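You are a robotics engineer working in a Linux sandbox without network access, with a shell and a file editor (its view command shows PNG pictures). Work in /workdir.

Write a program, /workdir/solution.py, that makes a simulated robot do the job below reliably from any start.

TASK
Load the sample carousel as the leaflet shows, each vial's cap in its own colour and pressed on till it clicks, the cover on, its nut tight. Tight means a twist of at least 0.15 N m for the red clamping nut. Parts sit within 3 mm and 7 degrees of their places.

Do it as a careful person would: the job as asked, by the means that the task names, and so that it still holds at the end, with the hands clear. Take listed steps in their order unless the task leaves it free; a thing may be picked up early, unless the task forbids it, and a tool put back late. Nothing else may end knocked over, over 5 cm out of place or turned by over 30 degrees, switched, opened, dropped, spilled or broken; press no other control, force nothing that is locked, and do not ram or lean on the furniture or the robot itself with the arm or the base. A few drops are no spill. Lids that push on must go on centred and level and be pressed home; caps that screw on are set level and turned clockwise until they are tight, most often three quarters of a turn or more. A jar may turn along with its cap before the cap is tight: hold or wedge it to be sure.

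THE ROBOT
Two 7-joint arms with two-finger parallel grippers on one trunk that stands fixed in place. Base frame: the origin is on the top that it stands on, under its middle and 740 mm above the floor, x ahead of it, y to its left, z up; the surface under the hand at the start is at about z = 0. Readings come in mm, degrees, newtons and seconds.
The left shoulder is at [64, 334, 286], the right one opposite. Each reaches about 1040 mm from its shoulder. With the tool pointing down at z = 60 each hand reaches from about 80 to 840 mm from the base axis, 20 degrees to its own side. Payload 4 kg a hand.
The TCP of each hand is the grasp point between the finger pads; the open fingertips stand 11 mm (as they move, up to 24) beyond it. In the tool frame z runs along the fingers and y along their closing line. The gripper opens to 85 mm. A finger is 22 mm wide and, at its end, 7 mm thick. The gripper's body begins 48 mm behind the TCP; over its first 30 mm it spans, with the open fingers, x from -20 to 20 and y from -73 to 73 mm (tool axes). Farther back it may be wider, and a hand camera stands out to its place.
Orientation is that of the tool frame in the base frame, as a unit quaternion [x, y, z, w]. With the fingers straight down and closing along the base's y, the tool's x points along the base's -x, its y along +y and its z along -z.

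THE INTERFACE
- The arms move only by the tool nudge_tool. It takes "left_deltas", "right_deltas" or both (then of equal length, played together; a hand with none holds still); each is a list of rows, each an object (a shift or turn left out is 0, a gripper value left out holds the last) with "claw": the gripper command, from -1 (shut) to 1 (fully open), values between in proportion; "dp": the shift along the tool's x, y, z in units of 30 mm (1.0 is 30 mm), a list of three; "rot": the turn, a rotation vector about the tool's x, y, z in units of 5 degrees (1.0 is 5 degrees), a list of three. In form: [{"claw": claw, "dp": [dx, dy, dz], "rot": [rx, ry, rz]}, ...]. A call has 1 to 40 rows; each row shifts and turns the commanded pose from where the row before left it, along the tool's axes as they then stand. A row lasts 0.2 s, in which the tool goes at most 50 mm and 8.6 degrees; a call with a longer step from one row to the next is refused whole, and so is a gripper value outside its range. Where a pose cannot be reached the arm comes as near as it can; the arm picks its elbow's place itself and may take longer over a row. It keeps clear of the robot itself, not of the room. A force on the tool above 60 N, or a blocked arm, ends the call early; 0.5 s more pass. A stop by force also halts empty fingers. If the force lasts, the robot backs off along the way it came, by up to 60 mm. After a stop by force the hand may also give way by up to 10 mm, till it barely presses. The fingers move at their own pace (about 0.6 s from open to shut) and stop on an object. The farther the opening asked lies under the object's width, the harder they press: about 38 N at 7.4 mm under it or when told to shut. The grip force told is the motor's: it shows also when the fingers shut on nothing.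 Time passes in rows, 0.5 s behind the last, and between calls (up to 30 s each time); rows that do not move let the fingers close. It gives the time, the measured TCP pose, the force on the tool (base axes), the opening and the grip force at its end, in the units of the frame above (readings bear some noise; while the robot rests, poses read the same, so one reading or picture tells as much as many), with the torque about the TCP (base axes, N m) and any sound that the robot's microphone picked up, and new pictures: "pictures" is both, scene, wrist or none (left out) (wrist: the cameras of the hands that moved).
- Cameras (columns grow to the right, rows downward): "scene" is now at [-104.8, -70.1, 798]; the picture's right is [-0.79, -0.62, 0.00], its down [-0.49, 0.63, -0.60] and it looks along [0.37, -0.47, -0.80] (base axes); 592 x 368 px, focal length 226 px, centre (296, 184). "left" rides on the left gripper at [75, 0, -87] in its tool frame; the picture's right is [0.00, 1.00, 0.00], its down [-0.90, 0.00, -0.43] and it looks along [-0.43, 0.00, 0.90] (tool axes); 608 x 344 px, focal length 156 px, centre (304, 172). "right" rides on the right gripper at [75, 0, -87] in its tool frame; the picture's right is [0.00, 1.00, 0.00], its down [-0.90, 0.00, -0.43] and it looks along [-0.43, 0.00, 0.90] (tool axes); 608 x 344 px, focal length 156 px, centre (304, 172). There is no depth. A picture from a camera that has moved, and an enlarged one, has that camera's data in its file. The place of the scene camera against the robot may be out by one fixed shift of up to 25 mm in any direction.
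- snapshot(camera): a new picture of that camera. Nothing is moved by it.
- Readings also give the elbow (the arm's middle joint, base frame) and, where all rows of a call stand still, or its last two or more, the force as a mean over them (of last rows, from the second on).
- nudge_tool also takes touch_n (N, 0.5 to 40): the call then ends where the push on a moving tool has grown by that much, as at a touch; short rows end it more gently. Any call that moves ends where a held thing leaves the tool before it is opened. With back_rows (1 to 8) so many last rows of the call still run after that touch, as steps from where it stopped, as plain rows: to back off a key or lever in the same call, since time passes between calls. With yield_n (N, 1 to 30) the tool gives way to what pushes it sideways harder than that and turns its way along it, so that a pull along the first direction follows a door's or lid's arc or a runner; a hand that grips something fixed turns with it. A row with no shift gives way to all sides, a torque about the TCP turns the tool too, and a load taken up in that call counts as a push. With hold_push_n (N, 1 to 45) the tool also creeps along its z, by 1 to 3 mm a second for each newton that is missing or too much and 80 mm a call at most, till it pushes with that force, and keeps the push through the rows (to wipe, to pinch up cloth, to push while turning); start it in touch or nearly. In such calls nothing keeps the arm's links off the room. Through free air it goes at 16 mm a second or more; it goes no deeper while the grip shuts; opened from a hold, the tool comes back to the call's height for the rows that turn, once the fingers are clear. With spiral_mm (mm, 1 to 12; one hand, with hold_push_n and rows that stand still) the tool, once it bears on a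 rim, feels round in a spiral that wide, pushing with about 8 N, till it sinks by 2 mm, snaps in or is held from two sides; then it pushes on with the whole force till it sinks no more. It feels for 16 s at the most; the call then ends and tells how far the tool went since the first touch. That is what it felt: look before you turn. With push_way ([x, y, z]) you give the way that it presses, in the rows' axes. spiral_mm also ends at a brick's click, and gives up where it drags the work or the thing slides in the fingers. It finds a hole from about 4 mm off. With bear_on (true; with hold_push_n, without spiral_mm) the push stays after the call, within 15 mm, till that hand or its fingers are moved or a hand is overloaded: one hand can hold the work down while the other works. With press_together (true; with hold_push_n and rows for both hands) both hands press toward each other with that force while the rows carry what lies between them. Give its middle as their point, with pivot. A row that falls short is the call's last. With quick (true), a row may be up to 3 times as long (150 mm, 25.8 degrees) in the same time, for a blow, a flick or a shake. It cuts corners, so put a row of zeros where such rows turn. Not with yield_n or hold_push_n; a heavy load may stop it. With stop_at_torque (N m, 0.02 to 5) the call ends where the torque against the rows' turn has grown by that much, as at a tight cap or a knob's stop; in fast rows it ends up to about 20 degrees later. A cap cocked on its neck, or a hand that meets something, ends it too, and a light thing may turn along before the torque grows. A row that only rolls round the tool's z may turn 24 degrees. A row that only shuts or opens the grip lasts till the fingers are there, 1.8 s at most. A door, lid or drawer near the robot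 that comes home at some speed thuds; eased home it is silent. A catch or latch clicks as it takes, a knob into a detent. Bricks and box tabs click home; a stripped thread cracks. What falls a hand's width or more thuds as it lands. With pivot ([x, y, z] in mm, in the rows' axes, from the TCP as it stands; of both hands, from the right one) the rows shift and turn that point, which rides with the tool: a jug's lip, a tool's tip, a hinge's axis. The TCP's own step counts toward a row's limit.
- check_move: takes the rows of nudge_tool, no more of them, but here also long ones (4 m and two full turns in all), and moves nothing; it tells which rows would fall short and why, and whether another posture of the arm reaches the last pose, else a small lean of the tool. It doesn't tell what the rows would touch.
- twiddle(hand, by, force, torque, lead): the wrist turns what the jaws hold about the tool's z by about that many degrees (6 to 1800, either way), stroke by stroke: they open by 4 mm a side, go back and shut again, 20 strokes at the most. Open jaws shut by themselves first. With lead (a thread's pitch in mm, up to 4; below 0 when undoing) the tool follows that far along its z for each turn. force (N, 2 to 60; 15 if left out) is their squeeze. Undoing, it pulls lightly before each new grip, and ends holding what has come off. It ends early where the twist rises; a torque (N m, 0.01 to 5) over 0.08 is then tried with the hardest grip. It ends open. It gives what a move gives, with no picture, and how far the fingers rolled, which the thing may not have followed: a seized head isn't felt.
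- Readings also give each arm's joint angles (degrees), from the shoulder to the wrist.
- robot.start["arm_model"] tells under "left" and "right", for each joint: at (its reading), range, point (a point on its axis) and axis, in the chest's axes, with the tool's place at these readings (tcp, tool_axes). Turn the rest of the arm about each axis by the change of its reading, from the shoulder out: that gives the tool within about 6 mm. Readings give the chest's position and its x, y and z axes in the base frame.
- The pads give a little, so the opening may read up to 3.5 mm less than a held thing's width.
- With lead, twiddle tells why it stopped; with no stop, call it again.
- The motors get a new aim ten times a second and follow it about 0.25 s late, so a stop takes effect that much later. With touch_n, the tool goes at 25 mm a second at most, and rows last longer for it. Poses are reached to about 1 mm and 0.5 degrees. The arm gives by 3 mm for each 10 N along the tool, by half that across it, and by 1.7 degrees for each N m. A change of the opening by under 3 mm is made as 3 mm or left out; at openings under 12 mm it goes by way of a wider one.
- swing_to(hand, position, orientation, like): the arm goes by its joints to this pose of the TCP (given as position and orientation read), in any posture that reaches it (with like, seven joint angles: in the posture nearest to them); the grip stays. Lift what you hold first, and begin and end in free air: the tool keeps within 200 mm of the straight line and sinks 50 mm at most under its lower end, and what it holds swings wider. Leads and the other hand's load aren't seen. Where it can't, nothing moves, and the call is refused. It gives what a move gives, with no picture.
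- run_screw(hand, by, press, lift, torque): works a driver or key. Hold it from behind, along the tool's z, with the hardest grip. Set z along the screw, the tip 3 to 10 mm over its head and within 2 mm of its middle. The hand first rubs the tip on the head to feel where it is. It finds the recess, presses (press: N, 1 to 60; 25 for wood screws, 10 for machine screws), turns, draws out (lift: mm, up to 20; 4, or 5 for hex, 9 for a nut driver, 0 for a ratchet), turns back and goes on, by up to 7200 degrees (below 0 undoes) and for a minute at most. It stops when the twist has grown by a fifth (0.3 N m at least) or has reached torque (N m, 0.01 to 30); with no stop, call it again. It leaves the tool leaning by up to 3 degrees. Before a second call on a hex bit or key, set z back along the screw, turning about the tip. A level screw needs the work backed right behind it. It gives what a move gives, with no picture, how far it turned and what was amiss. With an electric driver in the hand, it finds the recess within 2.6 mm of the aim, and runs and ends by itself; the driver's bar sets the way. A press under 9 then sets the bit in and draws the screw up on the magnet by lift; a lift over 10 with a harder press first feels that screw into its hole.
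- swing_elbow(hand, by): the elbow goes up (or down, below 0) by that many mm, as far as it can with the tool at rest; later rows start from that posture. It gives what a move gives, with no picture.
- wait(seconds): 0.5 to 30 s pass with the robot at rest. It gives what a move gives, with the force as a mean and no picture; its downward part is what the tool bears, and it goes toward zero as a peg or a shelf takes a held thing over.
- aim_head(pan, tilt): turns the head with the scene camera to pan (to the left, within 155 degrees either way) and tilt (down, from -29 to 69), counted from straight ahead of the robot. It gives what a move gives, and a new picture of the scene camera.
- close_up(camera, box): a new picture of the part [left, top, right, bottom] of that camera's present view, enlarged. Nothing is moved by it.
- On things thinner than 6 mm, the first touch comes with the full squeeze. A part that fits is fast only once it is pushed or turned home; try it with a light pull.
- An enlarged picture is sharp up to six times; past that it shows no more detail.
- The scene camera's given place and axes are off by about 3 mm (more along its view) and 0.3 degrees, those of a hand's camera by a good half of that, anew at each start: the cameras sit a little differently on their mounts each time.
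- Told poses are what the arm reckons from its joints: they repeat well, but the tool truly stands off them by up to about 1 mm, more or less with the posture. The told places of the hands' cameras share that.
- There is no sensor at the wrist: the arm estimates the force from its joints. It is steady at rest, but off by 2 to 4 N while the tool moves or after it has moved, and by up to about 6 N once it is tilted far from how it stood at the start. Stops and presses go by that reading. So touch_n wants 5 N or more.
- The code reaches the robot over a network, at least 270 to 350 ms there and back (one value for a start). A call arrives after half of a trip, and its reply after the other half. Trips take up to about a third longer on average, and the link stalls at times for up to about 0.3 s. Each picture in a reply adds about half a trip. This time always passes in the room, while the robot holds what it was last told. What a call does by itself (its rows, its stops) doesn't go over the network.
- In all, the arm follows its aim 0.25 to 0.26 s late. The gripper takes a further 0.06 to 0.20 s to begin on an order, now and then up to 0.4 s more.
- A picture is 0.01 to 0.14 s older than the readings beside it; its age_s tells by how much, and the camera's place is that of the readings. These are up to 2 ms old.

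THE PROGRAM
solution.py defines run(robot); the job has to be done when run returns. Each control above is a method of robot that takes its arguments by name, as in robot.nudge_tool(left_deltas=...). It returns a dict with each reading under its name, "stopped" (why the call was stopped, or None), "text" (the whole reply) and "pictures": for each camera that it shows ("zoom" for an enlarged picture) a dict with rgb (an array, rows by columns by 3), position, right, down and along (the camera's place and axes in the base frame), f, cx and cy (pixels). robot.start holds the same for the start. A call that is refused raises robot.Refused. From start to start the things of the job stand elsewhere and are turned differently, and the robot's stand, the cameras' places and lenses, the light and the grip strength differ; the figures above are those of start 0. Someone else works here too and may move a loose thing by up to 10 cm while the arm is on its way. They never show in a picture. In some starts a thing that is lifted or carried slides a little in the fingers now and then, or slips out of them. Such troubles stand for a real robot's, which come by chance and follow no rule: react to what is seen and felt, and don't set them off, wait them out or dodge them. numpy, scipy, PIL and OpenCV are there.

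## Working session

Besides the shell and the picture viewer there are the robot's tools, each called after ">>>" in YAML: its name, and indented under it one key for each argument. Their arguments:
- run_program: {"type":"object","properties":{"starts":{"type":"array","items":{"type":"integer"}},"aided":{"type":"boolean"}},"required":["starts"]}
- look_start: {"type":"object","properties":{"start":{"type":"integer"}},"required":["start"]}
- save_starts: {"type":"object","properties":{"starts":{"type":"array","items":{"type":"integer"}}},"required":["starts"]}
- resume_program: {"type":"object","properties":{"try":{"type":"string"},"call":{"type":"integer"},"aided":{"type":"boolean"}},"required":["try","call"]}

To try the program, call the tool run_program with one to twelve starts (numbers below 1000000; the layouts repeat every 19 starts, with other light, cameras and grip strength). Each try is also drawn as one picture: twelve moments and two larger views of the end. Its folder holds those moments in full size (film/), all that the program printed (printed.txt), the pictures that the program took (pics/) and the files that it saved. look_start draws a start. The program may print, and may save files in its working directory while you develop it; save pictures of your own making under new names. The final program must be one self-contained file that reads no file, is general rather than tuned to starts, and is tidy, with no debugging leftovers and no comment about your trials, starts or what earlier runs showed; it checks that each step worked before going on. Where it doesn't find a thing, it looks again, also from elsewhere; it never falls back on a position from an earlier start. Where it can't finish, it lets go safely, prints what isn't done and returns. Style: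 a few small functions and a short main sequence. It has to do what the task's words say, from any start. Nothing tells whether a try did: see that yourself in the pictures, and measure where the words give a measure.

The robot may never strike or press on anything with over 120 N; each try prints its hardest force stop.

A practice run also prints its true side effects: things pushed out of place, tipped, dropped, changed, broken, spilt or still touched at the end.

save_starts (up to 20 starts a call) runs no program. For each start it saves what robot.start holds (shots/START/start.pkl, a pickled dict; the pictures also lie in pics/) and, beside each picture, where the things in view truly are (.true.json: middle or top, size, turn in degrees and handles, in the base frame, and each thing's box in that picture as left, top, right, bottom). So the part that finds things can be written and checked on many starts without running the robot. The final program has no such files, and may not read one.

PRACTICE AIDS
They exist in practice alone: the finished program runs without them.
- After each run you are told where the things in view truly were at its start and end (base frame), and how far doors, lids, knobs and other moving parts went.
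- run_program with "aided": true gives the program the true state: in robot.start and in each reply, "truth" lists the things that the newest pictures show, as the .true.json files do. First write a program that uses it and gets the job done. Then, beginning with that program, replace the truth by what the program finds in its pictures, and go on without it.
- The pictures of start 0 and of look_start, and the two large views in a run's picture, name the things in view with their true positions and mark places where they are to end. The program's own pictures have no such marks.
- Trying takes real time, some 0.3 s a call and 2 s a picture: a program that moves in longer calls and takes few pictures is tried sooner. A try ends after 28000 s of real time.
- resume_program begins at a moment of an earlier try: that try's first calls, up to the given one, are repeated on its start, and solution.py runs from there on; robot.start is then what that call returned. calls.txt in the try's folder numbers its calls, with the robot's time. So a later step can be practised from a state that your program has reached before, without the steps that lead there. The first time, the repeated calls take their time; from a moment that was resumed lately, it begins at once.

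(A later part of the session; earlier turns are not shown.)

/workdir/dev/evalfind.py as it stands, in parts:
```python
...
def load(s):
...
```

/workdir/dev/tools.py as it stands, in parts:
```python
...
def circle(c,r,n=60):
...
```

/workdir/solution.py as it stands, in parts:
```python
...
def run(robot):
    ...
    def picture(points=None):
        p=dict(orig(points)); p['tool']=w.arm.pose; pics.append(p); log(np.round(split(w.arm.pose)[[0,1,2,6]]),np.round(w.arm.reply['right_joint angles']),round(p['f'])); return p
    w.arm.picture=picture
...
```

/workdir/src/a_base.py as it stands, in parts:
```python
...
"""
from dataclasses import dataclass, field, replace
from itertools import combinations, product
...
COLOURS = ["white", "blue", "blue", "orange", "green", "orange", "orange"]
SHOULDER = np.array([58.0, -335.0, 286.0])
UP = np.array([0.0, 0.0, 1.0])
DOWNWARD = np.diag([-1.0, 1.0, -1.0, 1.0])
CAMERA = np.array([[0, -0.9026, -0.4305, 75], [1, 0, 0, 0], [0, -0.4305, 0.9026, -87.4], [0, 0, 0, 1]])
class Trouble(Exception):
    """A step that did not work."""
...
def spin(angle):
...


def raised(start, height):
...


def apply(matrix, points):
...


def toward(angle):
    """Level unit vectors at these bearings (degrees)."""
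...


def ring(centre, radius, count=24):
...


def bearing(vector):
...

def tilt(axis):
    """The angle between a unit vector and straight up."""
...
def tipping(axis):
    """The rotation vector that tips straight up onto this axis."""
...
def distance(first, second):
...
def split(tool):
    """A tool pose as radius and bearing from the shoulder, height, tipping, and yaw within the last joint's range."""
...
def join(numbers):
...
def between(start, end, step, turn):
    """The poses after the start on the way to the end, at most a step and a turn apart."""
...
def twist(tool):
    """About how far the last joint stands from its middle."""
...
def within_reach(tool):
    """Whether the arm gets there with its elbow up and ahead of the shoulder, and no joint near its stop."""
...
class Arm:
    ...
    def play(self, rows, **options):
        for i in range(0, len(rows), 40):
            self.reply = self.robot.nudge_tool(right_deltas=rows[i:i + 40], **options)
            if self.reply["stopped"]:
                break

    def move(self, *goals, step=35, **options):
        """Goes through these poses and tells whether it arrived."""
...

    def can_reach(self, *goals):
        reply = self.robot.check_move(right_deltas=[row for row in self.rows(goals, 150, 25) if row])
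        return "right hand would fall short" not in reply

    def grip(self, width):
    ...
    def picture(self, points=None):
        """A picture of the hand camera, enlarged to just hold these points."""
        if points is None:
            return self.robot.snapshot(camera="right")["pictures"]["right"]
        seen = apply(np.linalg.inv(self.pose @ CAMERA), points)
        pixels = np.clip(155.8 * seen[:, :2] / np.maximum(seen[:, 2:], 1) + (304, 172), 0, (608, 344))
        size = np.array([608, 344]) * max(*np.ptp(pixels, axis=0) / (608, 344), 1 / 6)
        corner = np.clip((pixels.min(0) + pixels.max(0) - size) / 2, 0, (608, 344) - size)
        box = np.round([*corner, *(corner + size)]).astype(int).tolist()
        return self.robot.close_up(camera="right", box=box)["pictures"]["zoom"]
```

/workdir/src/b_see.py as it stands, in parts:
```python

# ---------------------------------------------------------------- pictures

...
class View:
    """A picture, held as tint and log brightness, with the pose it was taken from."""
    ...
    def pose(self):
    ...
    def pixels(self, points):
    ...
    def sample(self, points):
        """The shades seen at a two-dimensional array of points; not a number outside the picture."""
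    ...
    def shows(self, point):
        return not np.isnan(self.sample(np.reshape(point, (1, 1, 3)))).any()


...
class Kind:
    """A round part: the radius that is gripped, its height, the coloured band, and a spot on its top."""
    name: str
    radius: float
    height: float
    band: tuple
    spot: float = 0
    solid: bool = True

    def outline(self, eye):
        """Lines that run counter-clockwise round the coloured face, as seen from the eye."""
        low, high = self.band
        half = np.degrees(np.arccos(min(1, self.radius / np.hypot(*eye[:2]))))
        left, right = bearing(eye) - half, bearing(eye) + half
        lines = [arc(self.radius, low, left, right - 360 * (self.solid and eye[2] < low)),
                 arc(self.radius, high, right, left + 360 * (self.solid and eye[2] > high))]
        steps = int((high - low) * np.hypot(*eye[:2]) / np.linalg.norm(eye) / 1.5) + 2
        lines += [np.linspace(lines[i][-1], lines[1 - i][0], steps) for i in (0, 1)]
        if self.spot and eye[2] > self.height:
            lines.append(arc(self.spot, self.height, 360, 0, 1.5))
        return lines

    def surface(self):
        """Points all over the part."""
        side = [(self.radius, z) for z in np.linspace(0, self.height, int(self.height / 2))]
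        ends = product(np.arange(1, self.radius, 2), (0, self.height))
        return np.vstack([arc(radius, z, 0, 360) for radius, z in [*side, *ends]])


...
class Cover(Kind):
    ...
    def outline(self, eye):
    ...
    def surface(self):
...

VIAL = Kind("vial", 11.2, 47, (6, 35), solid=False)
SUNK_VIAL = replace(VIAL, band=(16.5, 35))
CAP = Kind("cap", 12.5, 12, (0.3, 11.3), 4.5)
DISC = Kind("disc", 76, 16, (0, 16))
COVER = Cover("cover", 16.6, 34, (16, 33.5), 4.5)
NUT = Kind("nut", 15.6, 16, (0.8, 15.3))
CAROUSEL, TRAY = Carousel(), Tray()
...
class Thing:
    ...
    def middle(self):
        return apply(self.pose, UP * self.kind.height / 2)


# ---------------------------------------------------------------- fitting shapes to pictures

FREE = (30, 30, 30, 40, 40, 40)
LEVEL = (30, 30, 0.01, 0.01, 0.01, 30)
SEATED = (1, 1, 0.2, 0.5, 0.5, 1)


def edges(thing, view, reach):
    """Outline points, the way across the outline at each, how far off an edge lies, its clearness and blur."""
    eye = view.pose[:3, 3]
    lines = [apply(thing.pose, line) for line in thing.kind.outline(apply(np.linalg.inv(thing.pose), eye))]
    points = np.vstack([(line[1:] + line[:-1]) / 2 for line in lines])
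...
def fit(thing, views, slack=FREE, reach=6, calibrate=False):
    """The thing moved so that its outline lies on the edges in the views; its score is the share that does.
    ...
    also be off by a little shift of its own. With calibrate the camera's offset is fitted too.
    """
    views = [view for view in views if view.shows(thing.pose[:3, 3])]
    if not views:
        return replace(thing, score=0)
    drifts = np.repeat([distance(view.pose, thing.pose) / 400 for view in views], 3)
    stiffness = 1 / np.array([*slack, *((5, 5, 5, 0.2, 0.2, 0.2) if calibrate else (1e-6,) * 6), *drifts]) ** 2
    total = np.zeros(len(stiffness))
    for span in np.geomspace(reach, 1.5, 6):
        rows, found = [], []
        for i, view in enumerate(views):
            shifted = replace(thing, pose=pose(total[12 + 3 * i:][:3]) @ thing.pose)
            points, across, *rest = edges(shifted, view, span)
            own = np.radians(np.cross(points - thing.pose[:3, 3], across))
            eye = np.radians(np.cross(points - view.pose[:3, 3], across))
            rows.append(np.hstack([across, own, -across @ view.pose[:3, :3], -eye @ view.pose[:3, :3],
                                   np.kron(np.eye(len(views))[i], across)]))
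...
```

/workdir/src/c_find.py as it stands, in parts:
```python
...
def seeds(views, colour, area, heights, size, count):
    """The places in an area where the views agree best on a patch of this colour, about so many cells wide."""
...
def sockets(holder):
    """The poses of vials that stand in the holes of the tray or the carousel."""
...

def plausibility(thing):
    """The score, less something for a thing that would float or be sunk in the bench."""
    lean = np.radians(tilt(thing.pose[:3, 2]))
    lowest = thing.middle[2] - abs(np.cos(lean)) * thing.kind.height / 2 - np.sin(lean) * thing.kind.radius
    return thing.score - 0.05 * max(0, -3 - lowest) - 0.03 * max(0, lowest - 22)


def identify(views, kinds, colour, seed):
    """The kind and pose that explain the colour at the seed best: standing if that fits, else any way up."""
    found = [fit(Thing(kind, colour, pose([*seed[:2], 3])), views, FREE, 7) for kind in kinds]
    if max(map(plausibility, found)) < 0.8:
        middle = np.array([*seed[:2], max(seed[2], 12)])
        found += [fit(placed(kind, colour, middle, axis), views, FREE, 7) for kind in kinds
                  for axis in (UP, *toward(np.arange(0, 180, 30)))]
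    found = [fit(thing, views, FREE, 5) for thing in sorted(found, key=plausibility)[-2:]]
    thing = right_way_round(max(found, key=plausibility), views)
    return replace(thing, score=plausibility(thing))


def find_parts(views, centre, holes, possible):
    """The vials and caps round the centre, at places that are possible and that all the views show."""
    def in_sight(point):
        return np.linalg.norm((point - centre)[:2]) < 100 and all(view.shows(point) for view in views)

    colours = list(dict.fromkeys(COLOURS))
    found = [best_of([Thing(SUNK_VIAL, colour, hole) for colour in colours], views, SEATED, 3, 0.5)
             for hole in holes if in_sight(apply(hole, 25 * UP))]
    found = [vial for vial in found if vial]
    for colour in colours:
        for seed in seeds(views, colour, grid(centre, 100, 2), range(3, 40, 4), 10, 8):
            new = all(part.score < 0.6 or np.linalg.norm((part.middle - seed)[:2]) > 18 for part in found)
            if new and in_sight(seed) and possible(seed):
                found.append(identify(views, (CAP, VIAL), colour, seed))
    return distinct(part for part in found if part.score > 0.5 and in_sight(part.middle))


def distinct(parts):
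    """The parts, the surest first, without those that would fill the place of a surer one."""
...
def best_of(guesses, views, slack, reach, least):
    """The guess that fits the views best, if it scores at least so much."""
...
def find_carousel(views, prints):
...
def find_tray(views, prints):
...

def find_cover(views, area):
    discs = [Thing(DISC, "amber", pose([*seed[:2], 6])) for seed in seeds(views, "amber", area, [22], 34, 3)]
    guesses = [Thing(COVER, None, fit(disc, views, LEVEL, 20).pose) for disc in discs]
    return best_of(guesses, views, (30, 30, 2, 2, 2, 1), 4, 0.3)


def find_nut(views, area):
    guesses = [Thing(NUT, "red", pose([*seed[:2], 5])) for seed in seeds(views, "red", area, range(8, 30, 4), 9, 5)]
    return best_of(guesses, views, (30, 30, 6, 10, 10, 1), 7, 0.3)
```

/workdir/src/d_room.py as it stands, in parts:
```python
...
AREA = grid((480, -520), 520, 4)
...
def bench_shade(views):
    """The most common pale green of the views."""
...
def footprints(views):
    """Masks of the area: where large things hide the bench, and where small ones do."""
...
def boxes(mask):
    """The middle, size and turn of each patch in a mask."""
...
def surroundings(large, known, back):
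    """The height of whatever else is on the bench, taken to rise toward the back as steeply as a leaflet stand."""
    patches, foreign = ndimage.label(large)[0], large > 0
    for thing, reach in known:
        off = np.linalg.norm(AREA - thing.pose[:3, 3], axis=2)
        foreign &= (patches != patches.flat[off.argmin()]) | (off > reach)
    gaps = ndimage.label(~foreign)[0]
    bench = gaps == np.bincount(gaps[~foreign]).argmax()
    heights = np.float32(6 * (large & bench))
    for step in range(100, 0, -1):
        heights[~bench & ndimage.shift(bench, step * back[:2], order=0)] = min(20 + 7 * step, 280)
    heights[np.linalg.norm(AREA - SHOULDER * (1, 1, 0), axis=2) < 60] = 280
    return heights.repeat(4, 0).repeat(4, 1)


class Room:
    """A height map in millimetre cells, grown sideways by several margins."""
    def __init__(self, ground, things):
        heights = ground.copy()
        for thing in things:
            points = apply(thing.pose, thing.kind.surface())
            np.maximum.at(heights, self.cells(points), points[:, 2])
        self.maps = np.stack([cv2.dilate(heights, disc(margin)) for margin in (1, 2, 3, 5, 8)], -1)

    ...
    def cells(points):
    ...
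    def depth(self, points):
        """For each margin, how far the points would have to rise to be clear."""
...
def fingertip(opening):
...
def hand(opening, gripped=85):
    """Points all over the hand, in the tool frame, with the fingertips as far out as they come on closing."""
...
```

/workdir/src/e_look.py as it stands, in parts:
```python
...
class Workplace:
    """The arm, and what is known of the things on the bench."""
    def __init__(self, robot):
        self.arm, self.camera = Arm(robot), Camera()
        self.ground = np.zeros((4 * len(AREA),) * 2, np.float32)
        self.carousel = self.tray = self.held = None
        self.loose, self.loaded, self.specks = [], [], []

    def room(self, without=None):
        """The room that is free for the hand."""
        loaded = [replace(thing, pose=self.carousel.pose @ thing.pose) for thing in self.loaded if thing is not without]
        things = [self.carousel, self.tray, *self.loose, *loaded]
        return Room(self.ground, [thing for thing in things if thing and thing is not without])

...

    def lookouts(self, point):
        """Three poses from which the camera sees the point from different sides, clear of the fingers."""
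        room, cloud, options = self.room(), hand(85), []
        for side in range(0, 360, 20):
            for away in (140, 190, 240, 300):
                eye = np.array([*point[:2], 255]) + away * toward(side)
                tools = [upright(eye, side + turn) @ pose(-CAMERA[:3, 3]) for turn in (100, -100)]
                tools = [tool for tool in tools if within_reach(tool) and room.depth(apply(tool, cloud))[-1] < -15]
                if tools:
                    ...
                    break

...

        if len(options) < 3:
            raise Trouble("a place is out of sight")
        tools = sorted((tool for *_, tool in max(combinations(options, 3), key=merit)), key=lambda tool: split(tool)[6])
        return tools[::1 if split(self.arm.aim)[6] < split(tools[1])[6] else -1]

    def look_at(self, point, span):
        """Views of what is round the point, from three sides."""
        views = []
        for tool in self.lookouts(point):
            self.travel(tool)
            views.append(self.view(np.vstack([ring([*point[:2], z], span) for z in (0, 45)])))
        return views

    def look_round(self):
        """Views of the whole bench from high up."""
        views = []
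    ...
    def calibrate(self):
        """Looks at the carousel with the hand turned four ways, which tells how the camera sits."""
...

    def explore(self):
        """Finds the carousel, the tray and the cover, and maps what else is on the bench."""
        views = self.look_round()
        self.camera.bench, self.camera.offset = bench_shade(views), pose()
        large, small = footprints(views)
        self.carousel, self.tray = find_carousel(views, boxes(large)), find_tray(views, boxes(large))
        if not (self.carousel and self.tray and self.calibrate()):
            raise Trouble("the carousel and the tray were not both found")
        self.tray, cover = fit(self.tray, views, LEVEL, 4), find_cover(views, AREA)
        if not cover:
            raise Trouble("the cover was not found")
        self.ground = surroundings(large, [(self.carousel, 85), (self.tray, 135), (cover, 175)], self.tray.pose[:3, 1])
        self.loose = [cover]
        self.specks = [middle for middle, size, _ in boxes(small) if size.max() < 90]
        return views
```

```bash
cd /workdir && python - <<'E'
s=open('src/c_find.py').read()
s=s.replace('''    return thing.score - 0.05 * max(0, -3 - lowest) - 0.03 * max(0, lowest - 22)
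''','''    return thing.score - 0.05 * max(0, -3 - lowest) - 0.03 * max(0, lowest - 26) - 0.15 * (thing.colour == "white")
''')
s=s.replace('''def plausibility(thing):
    """The score, less something for a thing that would float or be sunk in the bench."""
    lean = np.radians(tilt(thing.pose[:3, 2]))
    lowest = thing.middle[2] - abs(np.cos(lean)) * thing.kind.height / 2 - np.sin(lean) * thing.kind.radius
    return thing.score - 0.05 * max(0, -3 - lowest) - 0.03 * max(0, lowest - 26) - 0.15 * (thing.colour == "white")
''','''def plausibility(thing):
    """The score, less something for a thing that would float or sink, and for white, which any edge may pass for."""
    amiss = 0.05 * max(0, -3 - thing.lowest) + 0.03 * max(0, thing.lowest - 26)
    return thing.score - amiss - 0.15 * (thing.colour == "white")


def settled(thing):
    """The thing put flat on the bench, the tray or the rack, if that is how it nearly lies."""
    axis = thing.pose[:3, 2]
    slant = 90 * round(tilt(axis) / 90)
    flat = replace(thing, pose=pose(thing.middle, toward(bearing(axis) + 90) * slant) @ pose(-UP * thing.kind.height / 2))
    gap = min((top - flat.lowest for top in (0, TRAY.floor, TRAY.rack[-1])), key=abs)
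    return replace(flat, pose=raised(flat.pose, gap)) if abs(tilt(axis) - slant) < 4.5 and abs(gap) < 3 else thing
''')
s=s.replace("    return replace(thing, score=plausibility(thing))","    return settled(replace(thing, score=plausibility(thing)))")
s=s.replace("if max(map(plausibility, found)) < 0.8:","if max(map(plausibility, found)) < 0.75:")
s=s.replace('''    found = [best_of([Thing(SUNK_VIAL, colour, hole) for colour in colours], views, SEATED, 3, 0.5)
             for hole in holes if in_sight(apply(hole, 25 * UP))]
    found = [vial for vial in found if vial]
''','''    found = [vial for hole in holes if in_sight(apply(hole, 25 * UP)) and (vial := vial_in(hole, views, colours))]
''')
s=s.replace('''def find_parts(''','''def vial_in(hole, views, colours):
    """The vial that stands in a hole of the rack, if any; a white one must also brighten the hole."""
    mouth = apply(hole, [ring(14 * UP, radius) for radius in (2, 5, 8)])
    dark = np.nanmean([view.sample(mouth)[..., 2] for view in views]) < -0.55
    guesses = [Thing(SUNK_VIAL, colour, hole) for colour in colours if colour != "white" or not dark]
    return best_of(guesses, views, SEATED, 3, 0.55)


def find_parts(''')
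s=s.replace('''def find_nut(views, area):
    guesses = [Thing(NUT, "red", pose([*seed[:2], 5])) for seed in seeds(views, "red", area, range(8, 30, 4), 9, 5)]
    return best_of(guesses, views, (30, 30, 6, 10, 10, 1), 7, 0.3)
''','''def find_nut(views, possible):
    places = filter(possible, seeds(views, "red", AREA, range(8, 30, 4), 7, 12))
    guesses = [Thing(NUT, "red", pose([*place[:2], 5])) for place in places]
    return best_of(guesses, views, (30, 30, 6, 15, 15, 15), 7, 0.3)
''')
s=s.replace('''def find_cover(views, area):
    discs = [Thing(DISC, "amber", pose([*seed[:2], 6])) for seed in seeds(views, "amber", area, [22], 34, 3)]''','''def find_cover(views):
    discs = [Thing(DISC, "amber", pose([*seed[:2], 6])) for seed in seeds(views, "amber", AREA, [22], 34, 3)]''')
open('src/c_find.py','w').write(s)

s=open('src/b_see.py').read()
s=s.replace('''        return not np.isnan(self.sample(np.reshape(point, (1, 1, 3)))).any()
''','''        return all(0 < self.pixels(point)) and all(self.pixels(point) < self.shades.shape[1::-1])

    def without(self, *bodies):
        """The view with all blanked that these bodies, each given by points, may hide."""
        view, mask = copy(self), np.zeros(self.shades.shape[:2], np.uint8)
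        for points in bodies:
            cv2.fillConvexPoly(mask, cv2.convexHull(np.int32(self.pixels(points).clip(-9999, 9999))), 1)
        view.shades = np.where(mask[..., None], np.float32(np.nan), self.shades)
        return view
''')
s=s.replace('''        return apply(self.pose, UP * self.kind.height / 2)
''','''        return apply(self.pose, UP * self.kind.height / 2)

    @property
    def lowest(self):
        upright = self.pose[2, 2]
        return self.middle[2] - abs(upright) * self.kind.height / 2 - np.hypot(*self.pose[:2, 2]) * self.kind.radius

    @property
    def points(self):
        return apply(self.pose, self.kind.surface())

    def moved(self, matrix):
        return replace(self, pose=matrix @ self.pose)
''')
s=s.replace('''"""A round part: the radius that is gripped, its height, the coloured band, and a spot on its top."""''','''"""A round part: its radius and height, the coloured band, the band that is gripped, and a spot on its top."""''')
s=s.replace('''    band: tuple
''','''    band: tuple
    grip: tuple = ()
''')
s=s.replace('Kind("vial", 11.2, 47, (6, 35), solid=False)','Kind("vial", 11.2, 47, (6, 35), (24, 39), solid=False)').replace('(0.3, 11.3), 4.5)','(0.3, 11.3), (0, 12), 4.5)').replace('(16, 33.5), 4.5)','(16, 33.5), (17, 34), 4.5)').replace('(0.8, 15.3))','(0.8, 15.3), (0, 16))')
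s=s.replace('''SEATED = (1, 1, 0.2, 0.5, 0.5, 1)
''','''SEATED = (1, 1, 0.2, 0.5, 0.5, 1)
SHIFTED = (5, 5, 0.01, 0.01, 0.01, 0.01)
GRIPPED = (3, 0.1, 1, 0.1, 6, 0.1)
''')
s=s.replace('''    for span in np.geomspace(reach, 1.5, 6):''','''    for span in np.geomspace(reach, 1.5, 6):''')
open('src/b_see.py','w').write(s)

s=open('src/a_base.py').read()
s=s.replace('from dataclasses','from copy import copy\nfrom dataclasses')
s=s.replace('''    def can_reach(''','''    def settle(self, goal):
        """Goes to a pose near by, as exactly as the readings allow."""
        for _ in range(3):
            if distance(self.pose, goal) > 0.25 and not self.reply["stopped"]:
                self.aim = self.pose
                self.move(goal, step=20)

    def rise(self, height):
        """Goes straight up, out of touch."""
        self.move(raised(self.aim, height), step=12)
        self.aim = self.pose

    def can_reach(''')
open('src/a_base.py','w').write(s)

s=open('src/d_room.py').read()
s=s.replace("heights = np.float32(6 * (large & bench))","heights = np.float32(np.where(bench, 6 * large, -1))")
s=s.replace('''            points = apply(thing.pose, thing.kind.surface())
''','''            points = thing.points
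''')
s=s.replace('''"""The height of whatever else is on the bench, taken to rise toward the back as steeply as a leaflet stand."""''','''"""The heights of all else, taken to rise toward the back as steeply as a leaflet stand; -1 off the bench."""''')
open('src/d_room.py','w').write(s)

s=open('src/e_look.py').read()
i=s.index('    def room('); j=s.index('    def lookouts')
s=s[:i]+'''    def load(self):
        """What is in the carousel so far."""
        return [thing.moved(self.carousel.pose) for thing in self.loaded]

    def room(self, without=None):
        things = [self.carousel, self.tray, *self.loose, *self.load()]
        return Room(self.ground, [thing for thing in things if thing and thing is not without])

    def possible(self, point):
        """Whether a loose part may lie at this point."""
        taken = any(np.linalg.norm((thing.middle - point)[:2]) < 14 for thing in self.load())
        return 0 <= self.ground[Room.cells(point[None])][0] < 10 and not taken

    def view(self, points=None):
        view = View(self.arm.picture(points), self.camera)
        KEEP(self, view)  #dev
        return view

    def clear_view(self, points, *hiding):
        """A view of the points with the fingers, what they hold and these things blanked."""
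        fingers = np.array([point for point in hand(self.arm.opening) if point[2] > -46])
        bodies = [apply(self.arm.pose, fingers[side * fingers[:, 1] > 0]) for side in (1, -1)]
        if self.held:
            bodies.append(apply(self.arm.pose @ self.held.pose, Kind.surface(self.held.kind)))
        return self.view(points).without(*bodies, *(apply(thing.pose, Kind.surface(thing.kind)) for thing in hiding))

    def travel(self, goal):
        """Takes the hand to the goal, or as low over it as is safe even if a part or the carousel has been moved."""
        def safe_height(tool):
            points = apply(tool, cloud)
            near = self.carousel and np.linalg.norm(points[:, :2] - self.carousel.pose[:2, 3], axis=1) < 110
            below = (np.where(near, CAROUSEL.tip + 8, 62) - points[:, 2]).max()
            return tool[2, 3] + max(0, below, room.depth(points)[-1] + 10)

        cloud, room = hand(self.arm.opening), self.room()
        if self.held:
            cloud = np.vstack([cloud, self.held.points[::5]])
        path = [self.arm.aim, *between(self.arm.aim, goal, 25, 8)]
        heights = [safe_height(tool) for tool in path]
        path = [raised(tool, z - tool[2, 3]) for tool, z in zip(path, ndimage.maximum_filter1d(heights, 5))]
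        lift = [path[:1]] if distance(path[0], self.arm.aim) > 8 else []
        for leg in *lift, [*path[1:], raised(goal, heights[-1] - goal[2, 3])]:
            self.arm.move(*leg)
            if self.arm.reply["stopped"]:
                raise Trouble(f"the arm was stopped on its way: {self.arm.reply['stopped']}")

'''+s[j:]
i=s.index('    def explore')
s=s[:i]+'''    def explore(self):
        """Finds the carousel, the tray and the cover, and maps what else is on the bench."""
        self.carousel, self.camera.offset = None, pose()
        views = self.look_round()
        self.camera.bench = bench_shade(views)
        large, small = footprints(views)
        self.carousel, self.tray = find_carousel(views, boxes(large)), find_tray(views, boxes(large))
        first = self.carousel
        if not (self.carousel and self.tray and self.calibrate()):
            raise Trouble("the carousel and the tray were not both found")
        self.tray, cover = fit(self.tray, views, LEVEL, 4), find_cover(views)
        if not cover:
            raise Trouble("the cover was not found")
        self.ground = surroundings(large, [(first, 85), (self.tray, 135), (cover, 175)], self.tray.pose[:3, 1])
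        self.loose = [cover]
        self.survey(small)

    def missing(self):
        """The names of the vials and caps that are neither loaded nor found."""
        names = Counter(f"{colour} {kind.name}" for colour in COLOURS for kind in (VIAL, CAP))
        return names - Counter(thing.name for thing in (*self.loaded, *self.loose))

    def examine(self, spot):
        """Looks round a spot for vials and caps, and keeps the surest of each name that are still needed."""
        found = find_parts(self.look_at(spot, 85), spot, sockets(self.tray), self.possible)
        parts = distinct([*found, *(thing for thing in self.loose if thing.colour in COLOURS)])
        self.loose = [thing for thing in self.loose if thing.colour not in COLOURS]
        for part in parts:
            if part.name in self.missing():
                self.loose.append(part)
        NOTE("examine", spot, [(part.name, part.middle, tilt(part.pose[:3, 2]), part.score) for part in found])  #dev

    def survey(self, small):
        """Looks over the tray, at the small footprints and round the tray, till no vial or cap is missing."""
        middle = self.tray.pose[:3, 3]
        specks = sorted((place for place, size, _ in boxes(small) if size.max() < 90 and self.possible(place)),
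                        key=lambda place: np.linalg.norm(place - middle))
        near = [place for place in specks if np.linalg.norm(place - middle) < 240]
        spots = [*apply(self.tray.pose, [(-48, 48, 0), (48, 48, 0), (48, -48, 0), (-48, -48, 0)]), *near,
                 *ring(middle, 170, 8), *specks[len(near):][:8], self.carousel.pose[:3, 3]]
        done = []
        for spot in spots:
            if self.missing() and all(np.linalg.norm(spot - other) > 62 for other in done):
                done.append(spot)
                if self.lookouts(spot):
                    self.examine(spot)

    def search(self, kind):
        """Looks over the whole bench again for the carousel, and for things of this kind."""
        views = self.look_round()
        large, small = footprints(views)
        self.carousel = find_carousel(views, boxes(large)) or self.carousel
        if kind in (VIAL, CAP):
            self.survey(small)
        elif kind in (COVER, NUT):
            self.inspect(find_cover(views) if kind is COVER else find_nut(views, self.possible))

    def inspect(self, rough):
        """Measures the cover or the nut from near by."""
        if rough:
            self.loose = [thing for thing in self.loose if thing.kind is not rough.kind]
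            views = self.look_at(rough.middle, 90 if rough.kind is COVER else 50)
            thing = settled(fit(rough, views, FREE, 9)) if rough.kind is COVER else identify(views, [NUT], "red", rough.middle)
            NOTE("inspect", thing.name, thing.pose[:3, 3], tilt(thing.pose[:3, 2]), thing.score)  #dev
            if thing.score > 0.5:
                self.loose.append(thing)

    def track_carousel(self):
        """Measures the carousel from where the hand is, and tells whether it is still about where it was."""
        middle = self.carousel.pose[:3, 3]
        view = self.clear_view(np.vstack([ring(middle + 24 * UP, 80), middle + 104 * UP]), *self.load())
        seen = fit(self.carousel, [view], (30, 30, 0.01, 0.01, 0.01, 5), 5)
        NOTE("track", seen.score, seen.pose[:2, 3] - middle[:2], bearing(seen.pose[:, 0]) - bearing(self.carousel.pose[:, 0]))  #dev
        SHOW(view, seen)  #dev
        if seen.score > 0.55:
            self.carousel = seen
        return seen.score > 0.55
'''
s=s.replace('''        if len(options) < 3:
            raise Trouble("a place is out of sight")
        tools = sorted((tool for *_, tool in max(combinations(options, 3), key=merit)), key=lambda tool: split(tool)[6])
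        return tools[::1 if split(self.arm.aim)[6] < split(tools[1])[6] else -1]
''','''        tools = sorted((tool for *_, tool in max(combinations(options, 3), key=merit, default=())),
                       key=lambda tool: split(tool)[6])
        return tools[::-1] if tools and split(self.arm.aim)[6] > split(tools[1])[6] else tools
''')
s=s.replace('''        views = []
        for tool in self.lookouts(point):
            self.travel(tool)
            views.append(self.view(np.vstack([ring([*point[:2], z], span) for z in (0, 45)])))
        return views
''','''        views = []
        for tool in self.lookouts(point):
            self.travel(tool)
            views.append(self.view(np.vstack([ring([*point[:2], z], span) for z in (0, 45)])))
        if not views:
            raise Trouble("a thing lies out of sight")
        return views
''')
s=s.replace("self.loose, self.loaded, self.specks = [], [], []","self.loose, self.loaded = [], []")
open('src/e_look.py','w').write(s)
s=open('src/a_base.py').read()
s=s.replace('from copy','from collections import Counter\nfrom copy')
open('src/a_base.py','w').write(s)
E
cat > src/f_handle.py <<'E'


# ---------------------------------------------------------------- gripping and setting down

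# What it is worth to keep none, one or more of the room's margins.
WORTH = (-np.inf, 0.3, 1.4, 2.3, 2.8, 3.0)


def choose(work, room, options, least=1):
    """Of the (cost, tool pose, hand points, ...) options the one in reach that keeps most room for its cost."""
    rated = []
    for option in sorted(options, key=lambda option: option[0]):
        cost, tool, cloud, *_ = option
        if len(rated) >= 12 and WORTH[-1] - cost < rated[11][0]:
            break
        margin = room.margin(apply(tool, cloud))
        if margin >= least and within_reach(tool) and within_reach(raised(tool, 70)):
            rated = sorted([*rated, (WORTH[margin] - cost - twist(tool) / 500, option, margin)], key=lambda entry: -entry[0])
    for worth, option, margin in rated[:12]:
        if work.arm.can_reach(raised(option[1], 70), option[1]):
            NOTE("choose", worth, option[0], margin, split(option[1]))  #dev
            return option
    return None


def grasps(part):
    """The ways to grip a part, as (cost, tool pose, hand points, opening)."""
    kind, axis = part.kind, part.pose[:3, 2]
    width, tip = 2 * kind.radius, fingertip(2 * kind.radius)
    clouds = {opening: hand(opening, width) for opening in (width + 10, width + 5.5)}
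    middle = pose(part.pose[:3, 3], tipping(axis)) @ pose(UP * np.mean(kind.grip), (0, 0, bearing(axis)))
    line = UP * (np.arange(*kind.grip, 0.5) - np.mean(kind.grip))[:, None]
    for turn, pitch in product(range(0, 360, 15), range(-180, 180, 6)):
        frame = spin(turn) @ pose(turn=(0, pitch, 0)) @ DOWNWARD
        lean, skew = tilt(-(middle @ frame)[:3, 2]), abs((middle @ frame)[2, 1])
        if lean > 46 or skew > 0.5:
            continue
        for past, side in product((6, 4.5, 3, 1.5, 0, -1.5), (0, -5, 5)):
            grasp = frame @ pose((side, 0, past - tip))
            touching = apply(np.linalg.inv(grasp), line)
            length = 0.5 * ((abs(touching[:, 0]) < 10) & (touching[:, 2] < tip)).sum()
            on_disc = kind is COVER and apply(grasp, [(-11, 0, tip), (11, 0, tip)])[:, 2].min() < -7.5
            if length >= 4 and not on_disc:
                cost = abs(pitch) / 17 + (lean / 45) ** 2 + 2 * skew + abs(side) / 20 + 4 * max(0, 1 - length / 13) ** 1.5
                for opening, cloud in clouds.items():
                    yield cost + (width + 10 - opening) / 5, middle @ grasp, cloud, opening


def pitch_of(held):
    """By how much the held thing's axis is turned from the fingers' own, about their closing line."""
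    return np.degrees(np.arctan2(held.pose[0, 2], -held.pose[2, 2]))


def holding(held, place, yaw, slant=0):
    """The tool pose at this yaw that has the held thing resting on the place, at this slant from upright."""
    tool = upright((0, 0, 0), yaw) @ pose(turn=(0, pitch_of(held) - np.copysign(slant, pitch_of(held)), 0))
    thing = held.moved(tool)
    return pose(place - np.array([*thing.middle[:2], thing.lowest])) @ tool


def candidates(work, kind, colour):
    """The loose things of this kind and colour, the upright and sure ones first."""
    name = Thing(kind, colour, None).name
    return sorted((thing for thing in work.loose if thing.name == name),
                  key=lambda thing: tilt(thing.pose[:3, 2]) / 200 - thing.score)


def plan_pick(work, kind, colour):
    """A thing of this kind and colour, with the tool pose and the opening to grip it."""
    for again in (False, True):
        if again:
            work.loose = [thing for thing in work.loose if thing not in candidates(work, kind, colour)]
            work.search(kind)
        for part in candidates(work, kind, colour):
            if option := choose(work, work.room(without=part), grasps(part)):
                return part, option[1], option[3]
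    why = "cannot be gripped where it lies" if candidates(work, kind, colour) else "was not found"
    raise Trouble(f"the {Thing(kind, colour, None).name} {why}")


def pick(work, kind, colour):
    """Takes up a thing of this kind and colour, after a last look that it is still there."""
    arm = work.arm
    part, tool, opening = plan_pick(work, kind, colour)
    arm.grip(opening)
    work.travel(tool)
    work.loose.remove(part)
    work.doubt = part
    view = work.clear_view(np.vstack([ring(part.middle + z * UP, part.kind.radius + 22) for z in (-15, 15)]))
    seen = fit(part, [view], SHIFTED, 4)
    NOTE("hover", part.name, part.middle, tilt(part.pose[:3, 2]), seen.score, seen.middle - part.middle)  #dev
    SHOW(view, seen)  #dev
    if seen.score < 0.45 or distance(seen.pose, part.pose) > 4:
        raise Trouble(f"the {part.name} is not where it was")
    tool = pose(seen.middle - part.middle) @ tool
    back = UP - tool[2, 1] * tool[:3, 1]
    arm.move(pose(16 * back) @ tool, tool, touch_n=8)
    if distance(arm.pose, tool) > 2.5:
        raise Trouble(f"the fingers met something on their way to the {part.name}")
    arm.grip(0)
    NOTE("gripped", arm.opening, arm.reply["right_finger_force"], arm.pose[:3, 3] - tool[:3, 3])  #dev
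    if abs(arm.opening - 2 * kind.radius + 0.5) > 2.5:
        raise Trouble(f"the {part.name} is not rightly between the fingers")
    held = seen.moved(np.linalg.inv(arm.pose))
    squared = pose(held.middle * (1, 0, 1), (0, 180 - pitch_of(held), 0)) @ pose(-UP * kind.height / 2)
    work.held, work.doubt = replace(held, kind=kind, pose=squared), None
    arm.move(raised(arm.aim, 25), step=10)
    look_in_hand(work)


def look_in_hand(work):
    """Measures how the thing sits between the fingers."""
    arm, held = work.arm, work.held
    if arm.opening < 2 * held.kind.radius - 4:
        raise Trouble(f"the {held.name} has slipped out of the fingers")
    view = work.view(apply(arm.pose, held.points[::7] + (held.points[::7] - held.middle) / 2))
    view.told = np.linalg.inv(arm.pose) @ view.told
    seen = fit(held, [view], GRIPPED, 3)
    if seen.score < 0.6:
        seen = max(seen, fit(held, [view], (10, 0.1, 6, 0.1, 30, 0.1), 8), key=lambda thing: thing.score)
    NOTE("in hand", held.name, seen.score, seen.middle, seen.middle - held.middle, pitch_of(seen), "free", fit(held, [view], (10, 1, 10, 0.1, 30, 0.1), 3).middle - held.middle)  #dev
    SHOW(view, seen)  #dev
    if seen.score < 0.4:
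        raise Trouble(f"the {held.name} is not seen in the hand")
    work.held = seen


def release(work):
    """Opens the fingers, takes them up, and returns the thing as it was left."""
    arm, thing = work.arm, work.held.moved(work.arm.pose)
    arm.grip(2 * thing.kind.radius + 7)
    work.held = None
    arm.rise(30)
    return thing


def set_down(work):
    """Puts the held thing on a free spot: upright if the wrist can lean that far, else a quarter turn nearer to it."""
    held, room = work.held, work.room()
    slant = 0 if abs(pitch_of(held)) < 62 else 90 if abs(pitch_of(held)) < 150 else 180
    free = ndimage.distance_transform_edt(room.maps[::4, ::4, 0] == 0) * 4
    spots = AREA[::6, ::6][(free > 40 + held.kind.radius * (5 if held.kind is COVER else 1))[::6, ::6]]
    spots = [spot for spot in spots if 300 < np.linalg.norm((spot - SHOULDER)[:2]) < 620]
    cloud, options = hand(2 * held.kind.radius + 7, 2 * held.kind.radius), []
    for spot in sorted(spots, key=lambda spot: np.linalg.norm(spot - work.arm.pose[:3, 3]))[:60]:
        for yaw in range(0, 360, 20):
            tool = holding(held, spot, yaw, slant)
            lying = held.moved(tool)
            after = pose(lying.middle + 12 * UP, 44 * np.cross(UP, lying.pose[:3, 2])) @ pose(-lying.middle) @ tool
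            if slant != 90 or within_reach(after) and room.margin(apply(after, cloud)) == 5:
                options.append((np.linalg.norm(spot - work.arm.pose[:3, 3]) / 300, tool, cloud))
    option = choose(work, room, options)
    if not option:
        raise Trouble(f"there is no free spot for the {held.name}")
    work.travel(option[1])
    work.arm.move(raised(option[1], -8), touch_n=5)
    NOTE("set down", slant, work.arm.reply["stopped"], work.arm.pose[:3, 3] - option[1][:3, 3])  #dev
    work.loose.append(settled(release(work)))


def fetch(work, kind, colour, most_pitch):
    """Gets a thing into the hand, about upright in it, setting it down and gripping anew as often as that takes."""
    for _ in range(5):
        pick(work, kind, colour)
        if abs(pitch_of(work.held)) <= most_pitch:
            return
        set_down(work)
    raise Trouble(f"the {Thing(kind, colour, None).name} would not stand upright")


def recover(work):
    """After a step that failed: gets the hand clear and empty, and looks again where something may have changed."""
    arm = work.arm
    arm.aim = arm.pose
    if work.held and arm.opening < 2 * work.held.kind.radius - 4:
        work.doubt, work.held = work.held.moved(arm.pose), None
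    if work.held:
        set_down(work)
    else:
        arm.grip(max(arm.opening + 6, 30) if arm.reply["right_finger_force"] > 5 else arm.opening)
        arm.rise(30)
    doubt, work.doubt = work.doubt, None
    if doubt and doubt.colour in COLOURS:
        work.examine(doubt.middle * (1, 1, 0))
E
cat > src/g_job.py <<'E'


# ---------------------------------------------------------------- the steps of the job

def bring_over(work, seat):
    """Brings the held thing over its seat, a point in the carousel's frame, and returns the hand's yaw."""
    cloud = hand(2 * work.held.kind.radius + 7, 2 * work.held.kind.radius)
    for _ in range(3):
        place, middle = apply(work.carousel.pose, seat), work.carousel.pose[:3, 3]
        tools = {yaw: holding(work.held, place, yaw) for yaw in range(0, 360, 6)}
        options = [(np.linalg.norm((apply(tool, CAMERA[:3, 3]) - middle)[:2]) / 100, tool, cloud, yaw)
                   for yaw, tool in tools.items()]
        option = choose(work, work.room(), options)
        if not option:
            raise Trouble(f"there is no room to put the {work.held.name} in its place")
        work.travel(option[1])
        if work.track_carousel():
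            return option[3]
        work.search(CAROUSEL)
    raise Trouble("the carousel was not found again")


def lower_onto(work, seat, entry, measure):
    """Lowers the held thing onto its seat, which it enters at a height of entry; measure tells where the seat is."""
    arm = work.arm
    yaw = bring_over(work, seat)
    for _ in range(3):
        arm.move(raised(holding(work.held, apply(work.carousel.pose, seat), yaw), entry + 9 - seat[2]), step=20)
        look_in_hand(work)
        tool = holding(work.held, measure(), yaw)
        arm.settle(raised(tool, entry + 5 - seat[2]))
        arm.aim = arm.pose
        arm.move(raised(arm.aim, tool[2, 3] - arm.aim[2, 3] - 6), step=3, touch_n=6)
        short = arm.pose[2, 3] - tool[2, 3]
        NOTE("lower", arm.reply["stopped"], arm.pose[:3, 3] - tool[:3, 3], arm.reply["right_force"], arm.reply.get("heard"))  #dev
        if arm.opening < 2 * work.held.kind.radius - 4:
            raise Trouble(f"the {work.held.name} has slipped out of the fingers")
        if short < max(4, (entry - seat[2]) / 2):
            return
        arm.rise(8)
    raise Trouble(f"the {work.held.name} does not go into its place")


def tracked(work, seat):
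    """Where a point of the carousel is, by a new look."""
    if not work.track_carousel():
        raise Trouble("the carousel is not where it was")
    return apply(work.carousel.pose, seat)


def seen_in_place(work, kind, colour, seat, slack):
    """The thing as a new look shows it at its seat."""
    expected = Thing(kind, colour, pose(apply(work.carousel.pose, seat)))
    view = work.clear_view(np.vstack([ring(expected.middle + z * UP, kind.radius + 15) for z in (-20, 20)]))
    seen = fit(expected, [view], slack, 3)
    NOTE("in place", seen.name, seen.score, seen.pose[:3, 3] - expected.pose[:3, 3], tilt(seen.pose[:3, 2]))  #dev
    SHOW(view, seen)  #dev
    return seen


def load_vial(work, number):
    seat, colour = CAROUSEL.holes[number] + CAROUSEL.floor * UP, COLOURS[number]
    fetch(work, VIAL, colour, 20)
    lower_onto(work, seat, CAROUSEL.top, lambda: tracked(work, seat))
    work.doubt = release(work)
    if seen_in_place(work, SUNK_VIAL, colour, seat, SEATED).score < 0.4:
        raise Trouble(f"the {colour} vial does not stand in its hole")
    work.loaded.append(Thing(VIAL, colour, pose(seat)))
    work.doubt = None


def cap_vial(work, number):
    arm, colour = work.arm, COLOURS[number]
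    floor = CAROUSEL.holes[number] + CAROUSEL.floor * UP
    seat = floor + 37.5 * UP

    def mouth():
        vial = seen_in_place(work, SUNK_VIAL, colour, floor, (0.7, 0.7, 0.01, 0.01, 0.01, 0.01))
        return vial.pose[:3, 3] + 45 * UP if vial.score > 0.4 else tracked(work, floor + 45 * UP)

    fetch(work, CAP, colour, 13)
    lower_onto(work, floor + 45 * UP, 56, mouth)
    arm.play([{}] * 10, hold_push_n=26, push_way=(-arm.pose[2, :3]).tolist())
    NOTE("press", arm.reply["stopped"], arm.reply.get("heard"), work.held.moved(arm.pose).lowest, arm.reply["right_force"])  #dev
    clicked = "snap" in str(arm.reply.get("heard"))
    arm.rise(0)
    work.doubt = release(work)
    cap = seen_in_place(work, CAP, colour, seat, (1, 1, 3, 3, 3, 3))
    if not clicked:
        arm.grip(0)
        top = upright(cap.pose[:3, 3] * (1, 1, 0) + (seat[2] + CAP.height + fingertip(0)) * UP, split(arm.aim)[6])
        arm.move(raised(top, 14))
        arm.move(top, step=3, touch_n=6)
        arm.play([{}] * 10, hold_push_n=38)
        NOTE("press again", arm.reply["stopped"], arm.reply.get("heard"), arm.pose[:3, 3] - top[:3, 3], arm.reply["right_force"])  #dev
        arm.rise(40)
        cap = seen_in_place(work, CAP, colour, seat, (1, 1, 3, 3, 3, 3))
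    work.loaded.append(Thing(CAP, colour, pose(seat)))
    work.doubt = None


def fit_cover(work):
    seat = 52 * UP
    for cover in candidates(work, COVER, None):
        work.inspect(cover)
    fetch(work, COVER, None, 45)
    lower_onto(work, seat, CAROUSEL.tip, lambda: tracked(work, seat))
    work.doubt = release(work)
    if seen_in_place(work, COVER, None, seat, SEATED).score < 0.4:
        raise Trouble("the cover does not sit on the post")
    work.loaded.append(Thing(COVER, None, pose(seat)))
    work.doubt = None


def start_nut(work):
    seat = 97 * UP
    fetch(work, NUT, "red", 45)
    lower_onto(work, seat, CAROUSEL.tip, lambda: tracked(work, seat))
    work.doubt = release(work)
    if seen_in_place(work, NUT, "red", seat, (1, 1, 3, 3, 3, 3)).score < 0.4:
        raise Trouble("the nut does not sit on the pin")
    work.doubt = None


def attempt(step, work, *arguments):
    """Does a step, with new tries from a clear and empty hand where it fails."""
    for left in range(4, -1, -1):
        try:
            return step(work, *arguments)
        except Trouble as trouble:
            print(f"{trouble}" + ("; trying again" if left else ""))
            NOTE("TROUBLE", trouble)  #dev
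            recover(work)
    raise Trouble("too many tries")


def run(robot):
    robot.nudge_tool(left_deltas=[{"dp": [0, 1, -0.3]}] * 5)
    work = Workplace(robot)
    START(work)  #dev
    try:
        attempt(Workplace.explore, work)
        for number in range(len(COLOURS)):
            attempt(load_vial, work, number)
        for number in range(len(COLOURS)):
            attempt(cap_vial, work, number)
        attempt(fit_cover, work)
        attempt(start_nut, work)
    except Trouble as trouble:
        print("Not finished:", trouble)
E
cat > dev/hooks.py <<'E'


import time as _time, pickle as _pickle
np.set_printoptions(suppress=True, precision=2, linewidth=250)
_S = {'n': 0}
def _f(x):
    if isinstance(x, (float, np.floating)): return f'{x:.2f}'
    if isinstance(x, np.ndarray): return '(' + ' '.join(f'{v:.1f}' for v in x.ravel()) + ')'
    if isinstance(x, (list, tuple)): return '[' + ' '.join(map(_f, x)) + ']'
    return str(x)
def NOTE(*a):
    w = _S.get('work'); print(f"{w.arm.reply['time_s']:.0f}s c{_S.get('calls', 0)}" if w else '', *map(_f, a), file=open('log.txt', 'a'))
def START(work):
    _S['work'] = work; arm = work.arm; robot = arm.robot
    class Proxy:
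        def __getattr__(self, name):
            def call(**k):
                _S['calls'] = _S.get('calls', 1) + 1; r = getattr(robot, name)(**k)
                if name == 'nudge_tool':
                    j = r['right_joint angles']; odd = [k for k in r if 'reach' in k]
                    if abs(j[2]) > 60 or j[1] < 0 or odd or r.get('heard'): NOTE('   arm', np.array(j), odd, r.get('heard'), r['stopped'])
                if 'truth' in r: _S['truth'] = r['truth']
                if name == 'close_up': _S['rgb'] = r['pictures']['zoom']['rgb']
                if name == 'snapshot': _S['rgb'] = r['pictures'][k['camera']]['rgb']
                return r
            return call
    arm.robot = Proxy()
def KEEP(work, view):
    view.rgb = _S['rgb']
def SHOW(view, thing):
    im = view.rgb.copy(); im[np.isnan(view.shades[..., 0])] //= 2
    for l in thing.kind.outline(apply(np.linalg.inv(thing.pose), view.pose[:3, 3])):
        for u, w in view.pixels(apply(thing.pose, l)):
            if abs(u) < 1e4 and abs(w) < 1e4: cv2.circle(im, (int(u + .5), int(w + .5)), 1, (255, 0, 255), -1)
    cv2.putText(im, f"c{_S['calls']} {thing.name} {thing.score:.2f}", (4, 16), 0, .55, (255, 255, 0), 1)
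    cv2.imwrite(f"fit{_S['calls']:04d}.jpg", im[..., ::-1])
    _pickle.dump(dict(rgb=view.rgb, f=view.f, centre=view.centre, told=view.told, offset=view.camera.offset, bench=view.camera.bench, mask=np.packbits(np.isnan(view.shades[..., 0])), kind=thing.kind.name, band=getattr(thing.kind, 'band', None), colour=thing.colour, pose=thing.pose), open(f"fit{_S['calls']:04d}.pkl", 'wb')) if _S.get('keep') else 0
E
cat > dev/build.py <<'E'
import sys,glob
s=''.join(open(f).read() for f in sorted(glob.glob('/workdir/src/*.py')))
if 'final' in sys.argv: s=''.join(l for l in s.splitlines(True) if not l.rstrip().endswith('#dev'))
else: s+=open('/workdir/dev/hooks.py').read()+''.join(open(f).read() for f in sys.argv[1:])
compile(s,'s','exec'); open('/workdir/solution.py','w').write(s); print(s.count('\n'),'lines')
E
sed -i 's/self.carousel = self.tray = self.held = None/self.carousel = self.tray = self.held = self.doubt = None/' src/e_look.py
python dev/build.py; python -m pyflakes solution.py 2>&1 | head
```

```text
1249 lines
python3.13: No module named pyflakes
```

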